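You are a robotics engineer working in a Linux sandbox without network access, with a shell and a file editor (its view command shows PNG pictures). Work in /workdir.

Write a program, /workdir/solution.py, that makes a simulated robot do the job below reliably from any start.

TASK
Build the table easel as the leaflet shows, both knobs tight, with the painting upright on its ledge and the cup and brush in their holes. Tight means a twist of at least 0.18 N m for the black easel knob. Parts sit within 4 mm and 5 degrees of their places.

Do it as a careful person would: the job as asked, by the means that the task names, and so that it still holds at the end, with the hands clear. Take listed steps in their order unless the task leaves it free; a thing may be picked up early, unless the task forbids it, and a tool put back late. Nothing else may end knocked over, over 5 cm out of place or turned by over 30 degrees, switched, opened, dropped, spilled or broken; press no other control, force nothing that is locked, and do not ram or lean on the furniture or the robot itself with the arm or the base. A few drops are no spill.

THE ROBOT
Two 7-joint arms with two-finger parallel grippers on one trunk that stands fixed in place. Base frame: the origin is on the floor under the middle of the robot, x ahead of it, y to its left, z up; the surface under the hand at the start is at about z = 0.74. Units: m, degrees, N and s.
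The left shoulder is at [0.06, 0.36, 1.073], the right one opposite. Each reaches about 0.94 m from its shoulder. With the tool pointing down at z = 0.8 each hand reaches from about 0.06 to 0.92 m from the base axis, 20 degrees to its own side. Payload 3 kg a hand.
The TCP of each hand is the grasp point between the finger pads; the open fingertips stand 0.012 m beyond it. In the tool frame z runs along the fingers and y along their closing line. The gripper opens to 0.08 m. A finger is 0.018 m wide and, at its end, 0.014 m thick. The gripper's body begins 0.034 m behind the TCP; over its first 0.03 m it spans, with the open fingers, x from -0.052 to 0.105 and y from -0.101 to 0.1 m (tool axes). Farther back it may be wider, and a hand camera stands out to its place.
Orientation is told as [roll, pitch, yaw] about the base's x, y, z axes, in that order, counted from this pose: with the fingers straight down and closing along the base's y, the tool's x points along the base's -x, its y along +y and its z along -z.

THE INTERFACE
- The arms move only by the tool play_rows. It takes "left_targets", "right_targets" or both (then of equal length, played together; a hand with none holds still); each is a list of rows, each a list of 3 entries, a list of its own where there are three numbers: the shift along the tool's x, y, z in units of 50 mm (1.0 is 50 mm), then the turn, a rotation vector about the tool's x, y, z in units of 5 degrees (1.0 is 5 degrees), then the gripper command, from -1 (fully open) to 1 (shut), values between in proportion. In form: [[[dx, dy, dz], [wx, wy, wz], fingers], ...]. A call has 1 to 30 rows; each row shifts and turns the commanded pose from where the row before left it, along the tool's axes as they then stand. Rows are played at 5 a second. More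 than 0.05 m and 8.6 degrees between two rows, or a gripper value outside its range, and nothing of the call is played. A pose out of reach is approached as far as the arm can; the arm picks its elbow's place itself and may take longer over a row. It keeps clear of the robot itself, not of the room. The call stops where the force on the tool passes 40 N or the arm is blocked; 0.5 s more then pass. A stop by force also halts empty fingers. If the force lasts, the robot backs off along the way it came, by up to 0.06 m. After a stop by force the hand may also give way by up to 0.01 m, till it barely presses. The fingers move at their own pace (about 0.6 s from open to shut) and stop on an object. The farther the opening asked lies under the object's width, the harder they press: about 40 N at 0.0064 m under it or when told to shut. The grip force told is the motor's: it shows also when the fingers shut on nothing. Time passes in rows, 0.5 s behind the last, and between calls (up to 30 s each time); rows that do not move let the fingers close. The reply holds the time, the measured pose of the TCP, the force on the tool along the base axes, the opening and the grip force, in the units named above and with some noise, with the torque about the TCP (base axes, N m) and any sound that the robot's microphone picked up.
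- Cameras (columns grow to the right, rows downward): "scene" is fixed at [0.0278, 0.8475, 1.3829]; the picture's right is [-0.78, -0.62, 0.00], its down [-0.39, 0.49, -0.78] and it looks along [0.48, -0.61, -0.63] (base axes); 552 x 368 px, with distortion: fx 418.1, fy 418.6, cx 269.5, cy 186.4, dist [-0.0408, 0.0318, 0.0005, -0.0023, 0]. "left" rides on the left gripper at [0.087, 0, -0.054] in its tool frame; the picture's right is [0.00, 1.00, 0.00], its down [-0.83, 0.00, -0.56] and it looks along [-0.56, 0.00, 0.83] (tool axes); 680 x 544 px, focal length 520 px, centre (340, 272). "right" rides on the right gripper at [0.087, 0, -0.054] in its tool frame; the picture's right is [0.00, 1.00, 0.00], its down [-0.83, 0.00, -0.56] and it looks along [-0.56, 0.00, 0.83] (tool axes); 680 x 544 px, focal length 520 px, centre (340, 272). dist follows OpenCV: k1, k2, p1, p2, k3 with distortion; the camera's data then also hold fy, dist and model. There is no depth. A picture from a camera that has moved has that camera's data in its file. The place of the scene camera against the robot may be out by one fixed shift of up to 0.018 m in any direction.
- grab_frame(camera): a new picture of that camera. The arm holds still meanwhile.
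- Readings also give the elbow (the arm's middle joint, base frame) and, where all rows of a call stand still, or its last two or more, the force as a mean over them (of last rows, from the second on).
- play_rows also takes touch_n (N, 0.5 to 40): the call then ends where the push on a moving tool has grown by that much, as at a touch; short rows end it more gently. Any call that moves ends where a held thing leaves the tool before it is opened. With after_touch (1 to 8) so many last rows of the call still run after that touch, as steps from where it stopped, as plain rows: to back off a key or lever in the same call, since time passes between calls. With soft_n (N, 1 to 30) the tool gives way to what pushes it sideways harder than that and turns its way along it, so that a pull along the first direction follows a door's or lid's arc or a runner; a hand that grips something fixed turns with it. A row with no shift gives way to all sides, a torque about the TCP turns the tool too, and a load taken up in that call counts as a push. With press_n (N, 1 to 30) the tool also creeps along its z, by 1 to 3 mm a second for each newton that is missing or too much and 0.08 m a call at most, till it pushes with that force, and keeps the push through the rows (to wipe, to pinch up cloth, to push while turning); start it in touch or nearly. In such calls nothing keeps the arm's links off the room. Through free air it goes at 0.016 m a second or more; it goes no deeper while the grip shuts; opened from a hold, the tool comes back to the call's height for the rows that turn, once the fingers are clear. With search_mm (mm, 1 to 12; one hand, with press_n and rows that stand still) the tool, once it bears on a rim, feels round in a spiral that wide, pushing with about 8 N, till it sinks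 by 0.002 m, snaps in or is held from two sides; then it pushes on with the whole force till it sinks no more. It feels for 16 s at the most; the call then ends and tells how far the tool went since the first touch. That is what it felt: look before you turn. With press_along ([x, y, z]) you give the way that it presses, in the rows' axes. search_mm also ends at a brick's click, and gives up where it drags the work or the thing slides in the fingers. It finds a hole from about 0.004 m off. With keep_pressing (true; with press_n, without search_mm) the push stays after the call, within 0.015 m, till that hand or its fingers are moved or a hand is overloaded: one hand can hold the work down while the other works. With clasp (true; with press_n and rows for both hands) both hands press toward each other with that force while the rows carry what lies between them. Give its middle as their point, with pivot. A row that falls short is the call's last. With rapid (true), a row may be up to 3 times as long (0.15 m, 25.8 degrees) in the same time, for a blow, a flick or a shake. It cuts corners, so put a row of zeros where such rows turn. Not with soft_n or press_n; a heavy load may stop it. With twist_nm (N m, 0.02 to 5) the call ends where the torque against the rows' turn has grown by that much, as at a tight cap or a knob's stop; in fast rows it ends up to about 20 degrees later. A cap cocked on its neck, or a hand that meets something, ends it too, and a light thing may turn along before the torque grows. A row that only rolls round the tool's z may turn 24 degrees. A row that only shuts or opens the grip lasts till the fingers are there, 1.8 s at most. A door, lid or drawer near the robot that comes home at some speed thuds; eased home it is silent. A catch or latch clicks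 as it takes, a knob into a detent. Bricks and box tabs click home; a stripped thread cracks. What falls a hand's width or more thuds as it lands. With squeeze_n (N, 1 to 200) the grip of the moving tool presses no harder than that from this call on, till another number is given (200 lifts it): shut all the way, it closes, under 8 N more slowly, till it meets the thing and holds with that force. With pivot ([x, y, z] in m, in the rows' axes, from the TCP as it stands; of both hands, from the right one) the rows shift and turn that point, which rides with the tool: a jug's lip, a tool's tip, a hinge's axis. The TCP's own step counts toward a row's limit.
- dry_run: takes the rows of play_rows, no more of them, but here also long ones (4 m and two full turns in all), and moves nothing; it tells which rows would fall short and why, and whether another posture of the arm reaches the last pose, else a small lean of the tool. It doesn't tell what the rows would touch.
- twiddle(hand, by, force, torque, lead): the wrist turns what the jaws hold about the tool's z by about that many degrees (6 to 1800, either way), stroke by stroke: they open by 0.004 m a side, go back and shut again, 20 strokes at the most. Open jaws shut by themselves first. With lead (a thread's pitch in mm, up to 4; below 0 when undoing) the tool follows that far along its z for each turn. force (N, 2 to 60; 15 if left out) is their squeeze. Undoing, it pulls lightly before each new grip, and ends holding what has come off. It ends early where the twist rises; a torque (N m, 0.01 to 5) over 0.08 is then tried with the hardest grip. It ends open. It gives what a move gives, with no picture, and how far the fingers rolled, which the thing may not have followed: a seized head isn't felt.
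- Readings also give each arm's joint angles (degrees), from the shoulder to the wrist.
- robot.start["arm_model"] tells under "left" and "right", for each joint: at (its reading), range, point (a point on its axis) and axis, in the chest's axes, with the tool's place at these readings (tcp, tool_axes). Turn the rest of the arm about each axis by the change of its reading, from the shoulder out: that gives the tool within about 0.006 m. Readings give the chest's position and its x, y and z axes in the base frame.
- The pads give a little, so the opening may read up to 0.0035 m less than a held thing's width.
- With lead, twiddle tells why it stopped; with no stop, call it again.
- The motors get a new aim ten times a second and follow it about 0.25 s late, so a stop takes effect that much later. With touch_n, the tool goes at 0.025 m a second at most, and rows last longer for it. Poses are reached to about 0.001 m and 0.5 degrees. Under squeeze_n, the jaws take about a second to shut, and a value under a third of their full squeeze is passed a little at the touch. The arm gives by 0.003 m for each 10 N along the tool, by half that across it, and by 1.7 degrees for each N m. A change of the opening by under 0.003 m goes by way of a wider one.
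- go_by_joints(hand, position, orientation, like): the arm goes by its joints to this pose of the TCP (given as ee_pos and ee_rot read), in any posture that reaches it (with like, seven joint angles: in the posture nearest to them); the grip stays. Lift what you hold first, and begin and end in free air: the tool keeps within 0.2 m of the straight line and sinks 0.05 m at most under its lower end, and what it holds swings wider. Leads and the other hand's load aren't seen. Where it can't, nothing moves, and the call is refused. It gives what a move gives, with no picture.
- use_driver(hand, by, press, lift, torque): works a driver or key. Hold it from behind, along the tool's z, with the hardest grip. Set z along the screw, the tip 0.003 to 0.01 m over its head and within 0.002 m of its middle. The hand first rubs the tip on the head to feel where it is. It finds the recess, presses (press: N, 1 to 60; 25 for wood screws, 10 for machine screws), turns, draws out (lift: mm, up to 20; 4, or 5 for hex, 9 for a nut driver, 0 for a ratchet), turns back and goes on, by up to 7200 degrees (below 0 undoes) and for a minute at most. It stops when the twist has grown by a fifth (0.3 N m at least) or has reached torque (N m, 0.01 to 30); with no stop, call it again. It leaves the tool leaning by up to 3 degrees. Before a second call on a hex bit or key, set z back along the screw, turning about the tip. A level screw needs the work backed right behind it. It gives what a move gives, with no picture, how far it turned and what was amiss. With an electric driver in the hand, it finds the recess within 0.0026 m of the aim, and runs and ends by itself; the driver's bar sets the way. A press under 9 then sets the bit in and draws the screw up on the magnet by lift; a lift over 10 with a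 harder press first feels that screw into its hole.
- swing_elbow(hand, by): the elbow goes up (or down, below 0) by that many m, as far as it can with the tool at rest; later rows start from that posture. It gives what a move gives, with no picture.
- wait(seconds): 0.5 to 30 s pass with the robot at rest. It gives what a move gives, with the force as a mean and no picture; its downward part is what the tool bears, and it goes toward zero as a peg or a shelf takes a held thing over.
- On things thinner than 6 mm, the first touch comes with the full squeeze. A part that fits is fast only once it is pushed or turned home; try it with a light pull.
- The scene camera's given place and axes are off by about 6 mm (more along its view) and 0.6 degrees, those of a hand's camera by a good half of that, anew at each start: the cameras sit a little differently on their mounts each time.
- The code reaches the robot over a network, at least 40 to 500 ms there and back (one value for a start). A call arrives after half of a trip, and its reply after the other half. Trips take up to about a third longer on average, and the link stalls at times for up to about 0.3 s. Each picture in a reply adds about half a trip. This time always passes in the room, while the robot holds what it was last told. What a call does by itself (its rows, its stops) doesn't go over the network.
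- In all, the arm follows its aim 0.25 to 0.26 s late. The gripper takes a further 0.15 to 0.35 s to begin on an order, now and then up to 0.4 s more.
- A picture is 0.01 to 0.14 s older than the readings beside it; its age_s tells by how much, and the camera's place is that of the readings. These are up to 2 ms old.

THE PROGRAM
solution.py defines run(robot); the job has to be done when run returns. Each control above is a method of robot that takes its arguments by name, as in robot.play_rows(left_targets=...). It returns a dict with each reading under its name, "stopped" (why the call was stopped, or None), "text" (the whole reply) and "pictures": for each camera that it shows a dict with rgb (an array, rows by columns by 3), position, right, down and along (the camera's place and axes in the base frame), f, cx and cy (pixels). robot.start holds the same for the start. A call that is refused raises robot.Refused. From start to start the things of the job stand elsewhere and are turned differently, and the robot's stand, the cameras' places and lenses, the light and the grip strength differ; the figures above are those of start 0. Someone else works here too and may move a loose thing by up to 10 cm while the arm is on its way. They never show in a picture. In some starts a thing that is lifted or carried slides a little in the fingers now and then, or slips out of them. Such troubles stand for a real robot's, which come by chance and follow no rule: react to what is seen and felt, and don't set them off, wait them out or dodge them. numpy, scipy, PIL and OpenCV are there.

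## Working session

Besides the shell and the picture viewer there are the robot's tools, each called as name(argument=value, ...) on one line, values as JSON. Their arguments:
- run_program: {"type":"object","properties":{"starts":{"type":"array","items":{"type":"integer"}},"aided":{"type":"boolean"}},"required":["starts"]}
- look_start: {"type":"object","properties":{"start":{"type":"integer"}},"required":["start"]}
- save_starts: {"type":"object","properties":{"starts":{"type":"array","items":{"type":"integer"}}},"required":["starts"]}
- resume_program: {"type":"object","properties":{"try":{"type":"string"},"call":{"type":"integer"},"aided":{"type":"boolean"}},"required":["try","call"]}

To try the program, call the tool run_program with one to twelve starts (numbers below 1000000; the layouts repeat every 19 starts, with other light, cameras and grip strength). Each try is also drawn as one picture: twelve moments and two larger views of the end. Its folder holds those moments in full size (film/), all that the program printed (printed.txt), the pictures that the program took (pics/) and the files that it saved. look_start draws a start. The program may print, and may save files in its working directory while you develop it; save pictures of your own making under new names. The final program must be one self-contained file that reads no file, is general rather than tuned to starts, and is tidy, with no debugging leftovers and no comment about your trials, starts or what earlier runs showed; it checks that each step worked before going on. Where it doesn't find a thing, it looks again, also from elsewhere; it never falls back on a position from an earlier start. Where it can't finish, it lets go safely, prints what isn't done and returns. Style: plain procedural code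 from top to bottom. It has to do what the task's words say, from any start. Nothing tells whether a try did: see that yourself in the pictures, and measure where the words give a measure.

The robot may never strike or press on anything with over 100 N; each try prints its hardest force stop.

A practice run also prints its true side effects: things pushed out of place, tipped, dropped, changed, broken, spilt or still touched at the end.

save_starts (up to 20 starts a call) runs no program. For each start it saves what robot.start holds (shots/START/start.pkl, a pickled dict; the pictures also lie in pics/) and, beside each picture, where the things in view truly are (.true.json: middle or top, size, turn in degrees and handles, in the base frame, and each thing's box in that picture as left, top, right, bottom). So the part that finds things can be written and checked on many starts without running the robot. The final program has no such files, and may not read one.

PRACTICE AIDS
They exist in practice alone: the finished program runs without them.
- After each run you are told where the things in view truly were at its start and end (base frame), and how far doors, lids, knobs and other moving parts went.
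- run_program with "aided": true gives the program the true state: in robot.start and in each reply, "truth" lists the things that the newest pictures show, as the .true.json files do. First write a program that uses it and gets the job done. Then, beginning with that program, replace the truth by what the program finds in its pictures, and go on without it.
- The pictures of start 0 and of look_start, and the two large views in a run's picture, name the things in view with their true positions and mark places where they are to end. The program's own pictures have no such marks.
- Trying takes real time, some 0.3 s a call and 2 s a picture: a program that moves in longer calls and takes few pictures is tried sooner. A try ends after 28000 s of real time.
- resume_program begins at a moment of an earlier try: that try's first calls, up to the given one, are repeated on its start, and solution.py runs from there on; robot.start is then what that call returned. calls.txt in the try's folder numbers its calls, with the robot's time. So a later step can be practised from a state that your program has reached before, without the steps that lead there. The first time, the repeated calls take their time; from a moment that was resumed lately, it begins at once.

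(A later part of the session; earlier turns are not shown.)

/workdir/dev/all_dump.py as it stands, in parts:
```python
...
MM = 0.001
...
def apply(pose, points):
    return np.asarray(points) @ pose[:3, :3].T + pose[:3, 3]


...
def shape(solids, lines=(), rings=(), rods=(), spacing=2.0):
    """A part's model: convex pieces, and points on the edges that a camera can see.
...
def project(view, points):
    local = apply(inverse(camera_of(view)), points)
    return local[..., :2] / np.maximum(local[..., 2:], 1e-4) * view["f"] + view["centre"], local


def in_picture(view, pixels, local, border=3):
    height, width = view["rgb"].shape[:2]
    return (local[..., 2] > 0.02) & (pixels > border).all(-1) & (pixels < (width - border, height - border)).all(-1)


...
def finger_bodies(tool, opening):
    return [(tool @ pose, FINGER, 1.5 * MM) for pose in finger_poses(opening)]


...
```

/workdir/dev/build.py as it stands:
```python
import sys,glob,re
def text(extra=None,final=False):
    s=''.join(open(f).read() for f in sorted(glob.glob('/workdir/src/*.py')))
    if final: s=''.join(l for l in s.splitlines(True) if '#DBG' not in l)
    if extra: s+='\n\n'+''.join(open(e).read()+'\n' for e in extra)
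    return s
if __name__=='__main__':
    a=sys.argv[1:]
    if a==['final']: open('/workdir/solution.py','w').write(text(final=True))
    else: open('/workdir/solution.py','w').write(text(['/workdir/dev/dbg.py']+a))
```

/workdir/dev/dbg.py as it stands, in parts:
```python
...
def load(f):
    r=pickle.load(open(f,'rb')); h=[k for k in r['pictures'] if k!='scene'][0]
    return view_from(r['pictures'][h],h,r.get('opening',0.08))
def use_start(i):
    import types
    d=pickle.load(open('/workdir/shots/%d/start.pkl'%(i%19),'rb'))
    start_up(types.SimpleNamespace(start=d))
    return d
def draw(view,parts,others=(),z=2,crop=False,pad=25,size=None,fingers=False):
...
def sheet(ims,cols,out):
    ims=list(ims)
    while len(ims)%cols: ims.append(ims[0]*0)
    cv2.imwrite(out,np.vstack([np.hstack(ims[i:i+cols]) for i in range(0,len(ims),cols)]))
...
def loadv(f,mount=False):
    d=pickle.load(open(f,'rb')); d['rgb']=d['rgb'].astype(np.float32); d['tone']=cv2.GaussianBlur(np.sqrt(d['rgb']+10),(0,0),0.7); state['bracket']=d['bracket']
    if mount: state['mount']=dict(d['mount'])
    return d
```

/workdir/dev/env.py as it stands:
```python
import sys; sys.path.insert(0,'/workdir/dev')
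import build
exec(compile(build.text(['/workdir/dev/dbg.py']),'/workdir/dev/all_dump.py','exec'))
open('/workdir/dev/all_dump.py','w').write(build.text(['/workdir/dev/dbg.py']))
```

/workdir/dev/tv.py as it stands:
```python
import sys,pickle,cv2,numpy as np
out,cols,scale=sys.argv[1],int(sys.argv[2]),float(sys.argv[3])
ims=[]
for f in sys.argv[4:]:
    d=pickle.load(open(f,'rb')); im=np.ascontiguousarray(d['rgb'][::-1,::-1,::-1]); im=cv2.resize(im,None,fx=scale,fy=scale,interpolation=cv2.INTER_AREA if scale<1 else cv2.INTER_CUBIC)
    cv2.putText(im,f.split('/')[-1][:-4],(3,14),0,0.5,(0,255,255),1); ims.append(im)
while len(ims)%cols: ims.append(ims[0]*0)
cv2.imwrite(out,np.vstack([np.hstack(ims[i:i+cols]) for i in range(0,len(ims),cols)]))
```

```bash
cd /workdir/dev; cat >> dbg.py <<'E'
def truth_of(i):
    import json
    th={}
    for c in ['scene','left','right']:
        for t in json.load(open(f'/workdir/shots/{i%19}/pics/000_{c}.true.json'))['things']: th[(t['name'],tuple(t['centre']))]=t
    names={'easel base':'base','easel upright':'upright','easel brace':'brace','red ledge peg':'peg','easel ledge':'ledge','easel slat':'slat','easel top rail':'rail','flower painting':'painting','teal dipper':'cup','purple brush':'brush','black easel knob':'knob'}
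    return [(names[t['name']],np.array(t['centre']),t['yaw'],t['tilt']) for t in th.values()]
E
cat > t_col.py <<'E'
from env import *
import glob
rows={}
for i in [0,1,2,3,4,5,7,8,10,13,14,18]:
    use_start(i); T=truth_of(i)
    vs=[loadv(f) for f in sorted(glob.glob(f'../runs/009_start{i}/v*.pkl'))]
    out=[]
    for v in vs:
        im=v['rgb']; g=(im[...,1]>im[...,0]*1.0)&(im[...,1]>im[...,2]*1.05)&(im[...,0]>0.6*im[...,1]); tab=np.median(im[g],0); out.append('%d,%d,%d'%tuple(tab))
        def add(k,p):
            px,l=project(v,p[None])
            if in_picture(v,px,l,10)[0] and px[0,1]<400:
                x,y=px[0].round().astype(int); rows.setdefault(k,[]).append(np.log((im[y-1:y+2,x-1:x+2].mean((0,1))+5)/(tab+5)))
        for k,c,yaw,tilt in T:
            if k=='base': add(k,c+(0,0,.013)); add(k,c+(0.04,0.03,.013))
            if k=='ledge': add(k,c+(0,0,-.004))
            if k=='rail': add(k,c+(0,0,.006))
            if k=='knob': add(k,c+(0.006,0,.007))
            if k=='cup': add(k,c+(0.018,0,.017))
            if k=='peg': add(k,c+(0,0.01*(1 if abs(yaw)<90 else -1),.005))
            if k=='brush': add(k,c+(0,0,-.02))
            if k=='slat': add(k,c+(0,0,.018))
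            if k=='brace': add(k,c+(-0.015,0,.02))
            if k=='upright': add(k,c+(-0.08,0,.01))
            if k=='painting': add('tray',c+(-0.24,0.05,-0.075)); add('tray',c+(-0.06,-0.14,-0.075))
    print(i,*out)
for k,r in rows.items():
    r=np.array(r); f=np.column_stack([r[:,0]-r[:,1],r[:,2]-r[:,1],r.mean(1)]); print(k,len(r),'r-g',np.percentile(f[:,0],[10,50,90]),'b-g',np.percentile(f[:,1],[10,50,90]),'L',np.percentile(f[:,2],[10,50,90]))
E
python3 t_col.py; cd ..; python3 dev/tv.py dev/a.png 4 0.6 runs/009_start7/v00*.pkl runs/009_start10/v00*.pkl
```

```text
0 59,77,66 67,88,72 137,139,109 136,139,104 175,189,162 140,151,129 168,181,155 188,203,174
1 131,141,122 125,136,117 123,134,116 132,143,125 182,192,168 163,173,151 171,180,158 175,184,162
2 150,161,140 152,164,141 142,153,132 138,148,128 163,175,153 115,125,107 152,164,142 164,177,154
3 131,140,117 99,106,87 108,117,97 111,120,100 150,159,134 138,146,122 146,154,129 148,156,132
4 141,146,120 146,153,124 143,148,121 154,158,130 109,130,113 122,146,129 116,138,122 113,135,119
5 160,164,136 138,142,117 131,135,111 134,138,114 174,178,145 147,150,121 193,197,161 172,176,143
7 139,147,121 138,146,119 135,142,117 135,142,117 170,173,141 162,165,134 178,181,149 193,196,160
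8 178,183,151 162,168,137 162,167,137 164,169,138 198,205,166 157,164,131 185,192,156 208,214,174
10 200,208,172 178,186,153 164,170,140 160,167,136 166,173,147 155,162,137 159,167,140 162,169,142
13 150,159,130 149,158,127 137,144,117 134,141,114 170,172,139 154,155,125 156,158,128 166,168,136
14 150,156,128 142,149,123 131,137,114 136,143,119 169,180,149 159,170,140 162,173,143 171,182,150
18 102,119,96 101,102,79 114,115,90 134,135,107 190,193,157 203,206,168 184,187,153 200,203,166
base 72 r-g [0.22 0.34 0.4 ] b-g [-0.29 -0.26 -0.19] L [-0.    0.1   0.26]
brace 64 r-g [0.33 0.43 0.47] b-g [-0.17 -0.11 -0.02] L [-0.95 -0.65 -0.41]
peg 60 r-g [0.75 1.02 1.25] b-g [-0.07  0.01  0.09] L [-0.59 -0.37 -0.11]
ledge 38 r-g [0.34 0.42 0.48] b-g [-0.16 -0.1  -0.02] L [-0.68 -0.49 -0.26]
slat 126 r-g [0.22 0.35 0.44] b-g [-0.33 -0.25 -0.13] L [-0.55 -0.05  0.18]
rail 32 r-g [0.32 0.38 0.47] b-g [-0.14 -0.05 -0.01] L [-0.66 -0.44 -0.2 ]
tray 75 r-g [0.1  0.11 0.12] b-g [0.11 0.12 0.13] L [-0.38 -0.27 -0.09]
knob 27 r-g [0.14 0.15 0.22] b-g [0.08 0.1  0.12] L [-1.12 -0.82 -0.51]
upright 44 r-g [0.35 0.37 0.39] b-g [-0.28 -0.26 -0.2 ] L [-0.11  0.03  0.12]
cup 29 r-g [-0.91 -0.26  0.01] b-g [0.03 0.1  0.14] L [-1.15 -0.37 -0.11]
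brush 43 r-g [0.15 0.5  0.74] b-g [0.19 0.7  1.02] L [-0.75 -0.54 -0.4 ]
```

View /workdir/dev/a.png

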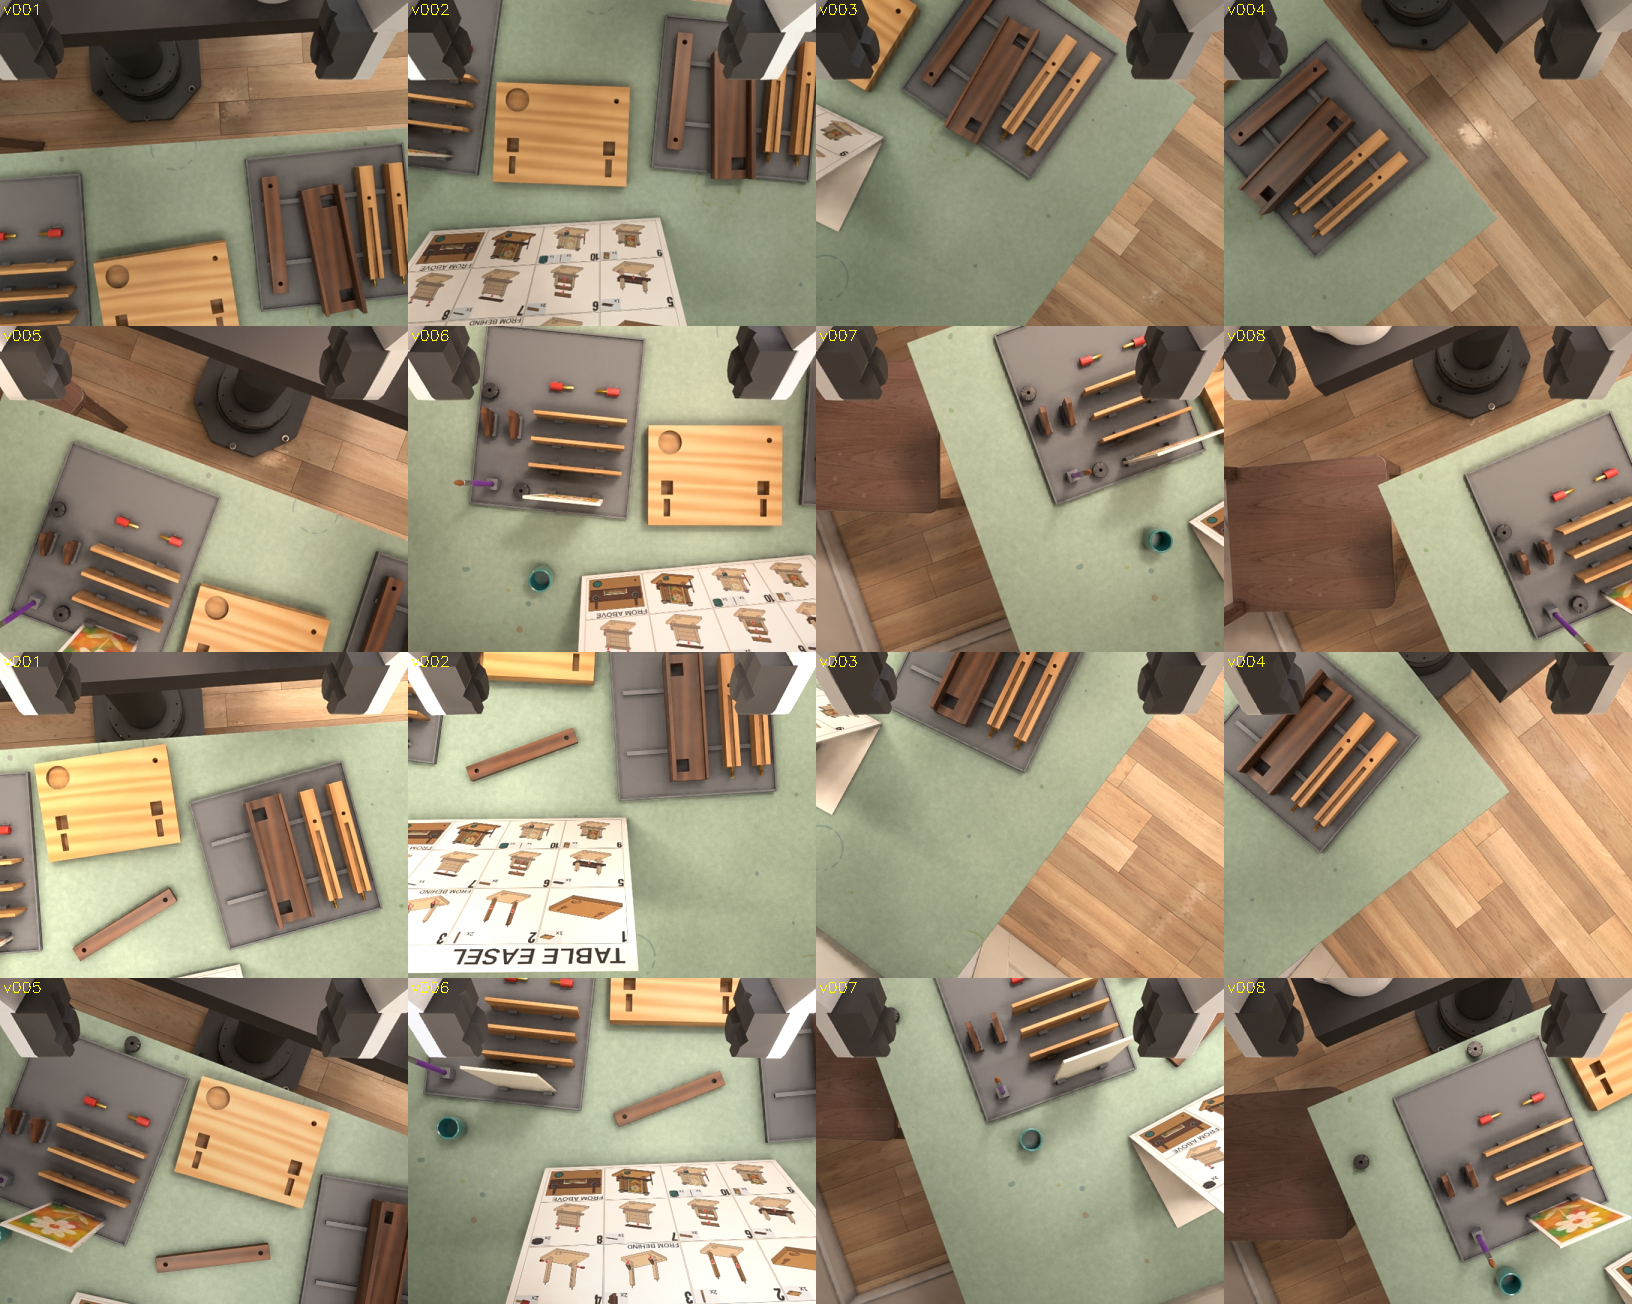

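```bash
cd /workdir; cat > src/32_colour.py <<'E'


# ---------------------------------------------------------------- colours and maps

# Red over green, blue over green and lightness (logarithms), each counted from the table's colour, and their spreads.
COLOURS = {
    "table": ((0, 0, -0.1), (0.035, 0.035, 0.45)),
    "grey": ((0.11, 0.12, -0.28), (0.045, 0.04, 0.22)),
    "black": ((0.13, 0.10, -0.95), (0.07, 0.06, 0.3)),
    "pale": ((0.33, -0.26, 0.0), (0.09, 0.09, 0.35)),
    "dark": ((0.42, -0.08, -0.62), (0.09, 0.08, 0.3)),
    "red": ((1.05, 0.0, -0.45), (0.25, 0.12, 0.35)),
    "teal": ((-0.6, 0.1, -0.65), (0.3, 0.1, 0.5)),
    "purple": ((0.6, 0.8, -0.6), (0.25, 0.27, 0.35)),
    "white": ((0.12, 0.07, 0.35), (0.05, 0.06, 0.18)),
    "paint": ((0.2, -0.85, -0.15), (0.4, 0.28, 0.35)),
}
CELL = 2 * MM
MAP_CORNER = np.array([0.16, -0.70])
MAP_SIZE = (820, 430)


def colour_shares(view):
    """For each colour, how surely each pixel has it."""
    if "shares" not in view:
        logs = np.log(cv2.GaussianBlur(view["rgb"], (0, 0), 0.8) + 5)
        tints = np.dstack([logs[..., 0] - logs[..., 1], logs[..., 2] - logs[..., 1], logs.mean(-1)])
        sample = tints[::6, ::6].reshape(-1, 3)
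        sample = sample[(sample[:, 2] > 3.9) & (sample[:, 1] - sample[:, 0] > -0.3)]
        greenness = -sample[:, :2].sum(1)
        table = np.median(sample[greenness > np.percentile(greenness, 90)], axis=0)
        for _ in range(4):
            table = np.median(sample[np.linalg.norm(sample[:, :2] - table[:2], axis=1) < 0.06], axis=0)
        tints -= table
        odds = {name: np.exp(-0.5 * (((tints - np.float32(mean)) / np.float32(spread)) ** 2).sum(-1)) for name, (mean, spread) in COLOURS.items()}
        total = sum(odds.values()) + 2e-4
        view["shares"] = {name: value / total for name, value in odds.items()}
    return view["shares"]


def open_pixels(view):
    """Which pixels are not covered by the hand's own fingers."""
    free = np.ones(view["rgb"].shape[:2], np.float32)
    for pose, pieces, _ in finger_bodies(view["tool"], view["opening"]):
        outline = cv2.convexHull(project(view, apply(pose, np.vstack([piece["corners"] for piece in pieces])))[0].astype(np.int32))
        cv2.fillConvexPoly(free, outline, 0)
        cv2.polylines(free, [outline], True, 0, 30)
    return free


def colour_map(views, colours, height):
    """A plan of one level: the share of the views that see one of the colours there (rows: x, columns: y)."""
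    total, count = 0, 0
    for view in views:
        pixels, local = project(view, np.array([(*MAP_CORNER + CELL * np.array(step), height) for step in ((0, 1), (1, 0), (0, 0))]))
        lens = np.array([[view["f"], 0, view["centre"][0]], [0, view["f"], view["centre"][1]], [0, 0, 1]])
        warp = lens @ (local - np.array([[1], [1], [0]]) * local[2]).T
        free = open_pixels(view)
        layers = np.dstack([sum(colour_shares(view)[name] for name in colours) * free, free])
        plan = cv2.warpPerspective(layers, warp, MAP_SIZE, flags=cv2.INTER_LINEAR | cv2.WARP_INVERSE_MAP)
        ahead = warp[2, 0] * np.arange(MAP_SIZE[0]) + warp[2, 1] * np.arange(MAP_SIZE[1])[:, None] + warp[2, 2] > 0
        total, count = total + plan[..., 0] * ahead, count + plan[..., 1] * ahead
    return (total / np.maximum(count, 0.5)).astype(np.float32), count > 0.5
E
cd dev; cat > t_map.py <<'E'
from env import *
import glob,time
PAL={'table':(0,160,0),'grey':(128,128,128),'black':(255,0,0),'pale':(0,200,255),'dark':(20,60,140),'red':(0,0,255),'teal':(255,255,0),'purple':(255,0,200),'white':(255,255,255),'paint':(0,255,255)}
ims=[]
for i in map(int,sys.argv[1:]):
    use_start(i)
    vs=[loadv(f) for f in sorted(glob.glob(f'../runs/009_start{i}/v*.pkl'))]
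    t=time.time()
    im=sum(colour_map(vs,[k],0.758)[0][...,None]*np.array(c) for k,c in PAL.items()); print(time.time()-t)
    ims.append(im[::-1,::-1].astype(np.uint8))
sheet(ims,2,'a.png')
E
python3 t_map.py 0 7 10 18 2 4
```

```text
2.434074640274048
2.348149538040161
2.296489953994751
2.3702595233917236
2.247147560119629
2.180112361907959
```

View /workdir/dev/a.png

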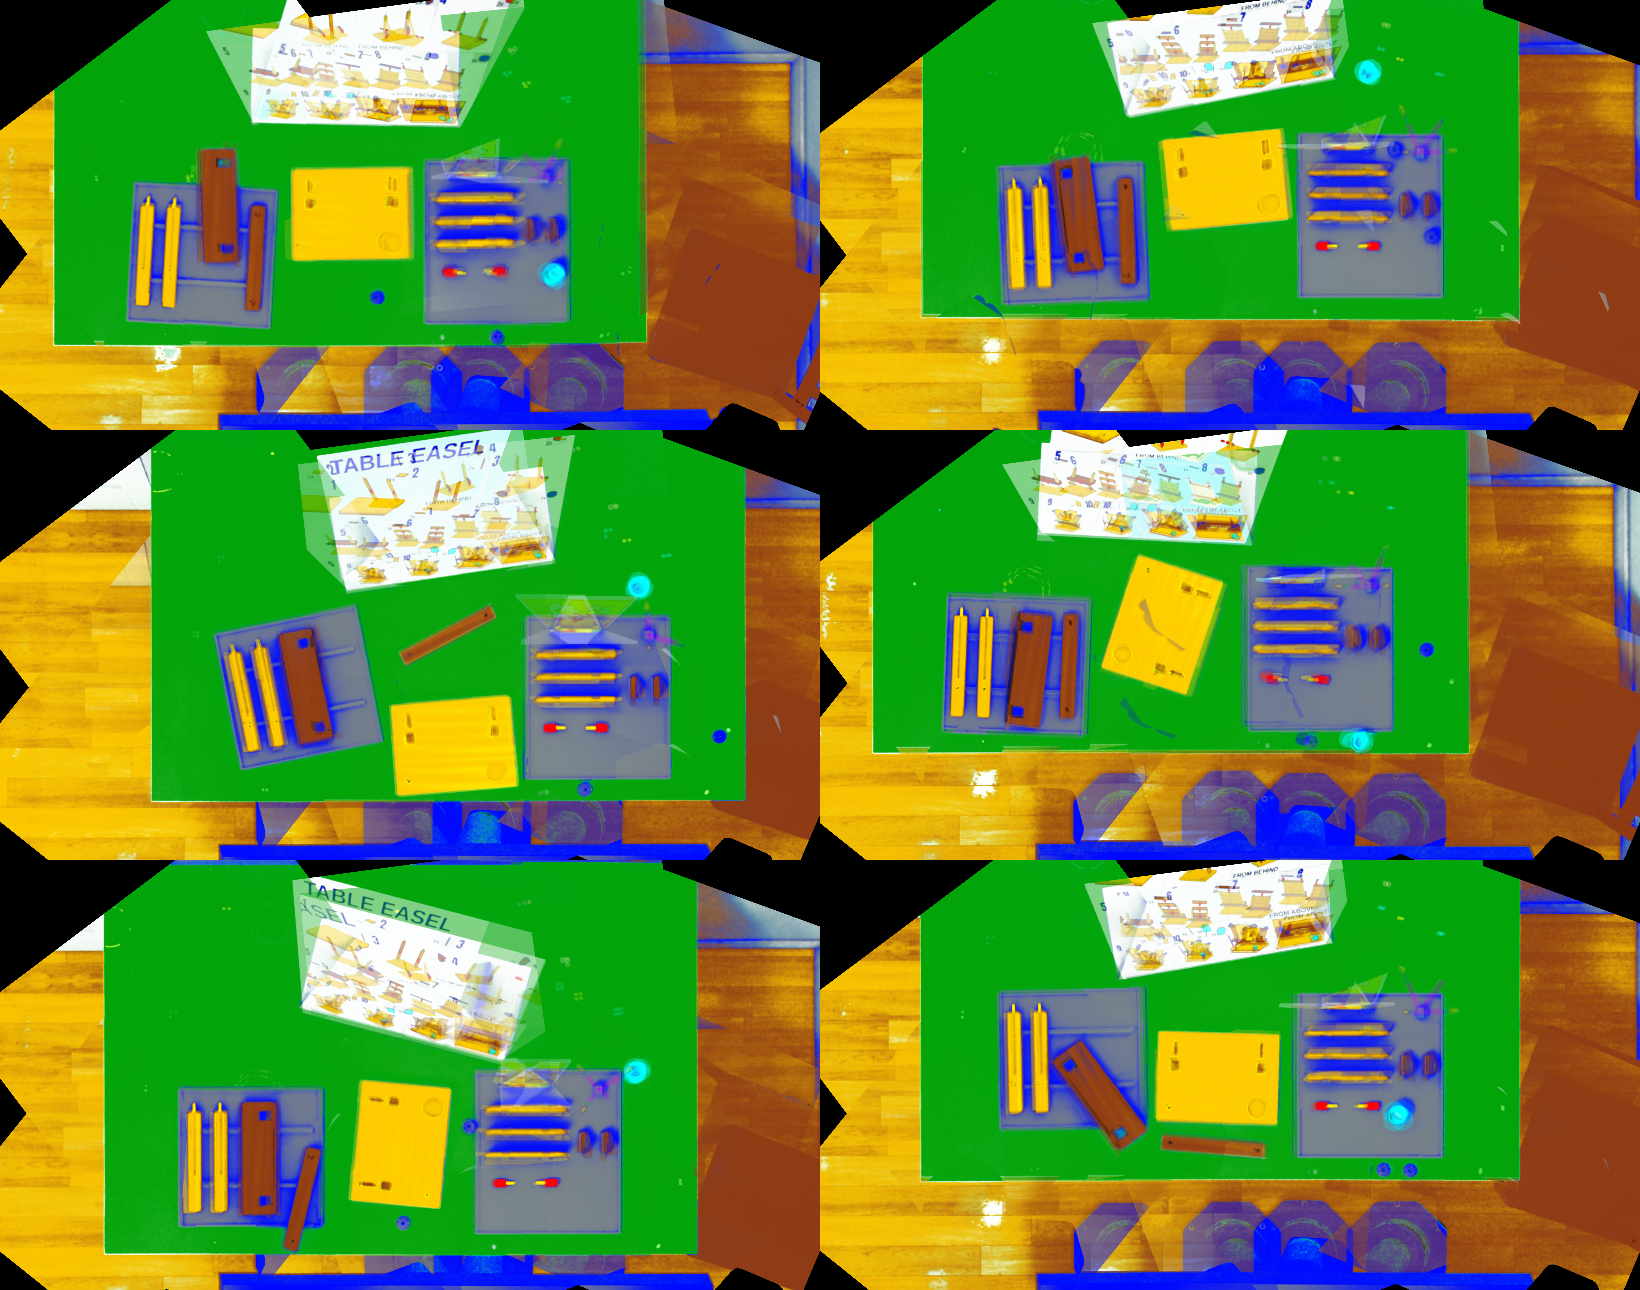

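```bash
cd /workdir/dev; ls ../runs/005_start0/*.pkl | xargs -n1 basename | tr '\n' ' '; cat > t_v.py <<'E'
from env import *
use_start(0)
L=lambda k:load('/workdir/runs/005_start0/%s.pkl'%k)
sheet([draw(L(k),[],z=1.0) for k in ['peg_top','peg_obl','brace_top','brace_side','paint','knob']],3,'a.png')
E
python3 t_v.py
```

```text
base_l.pkl base_obl.pkl base_r.pkl base_top.pkl brace_side.pkl brace_top.pkl cup.pkl knob.pkl ledge_end.pkl ledge_end2.pkl ledge_top.pkl paint.pkl peg_obl.pkl peg_top.pkl tray_top.pkl up_a.pkl up_b.pkl up_end.pkl up_side.pkl up_top.pkl 
```

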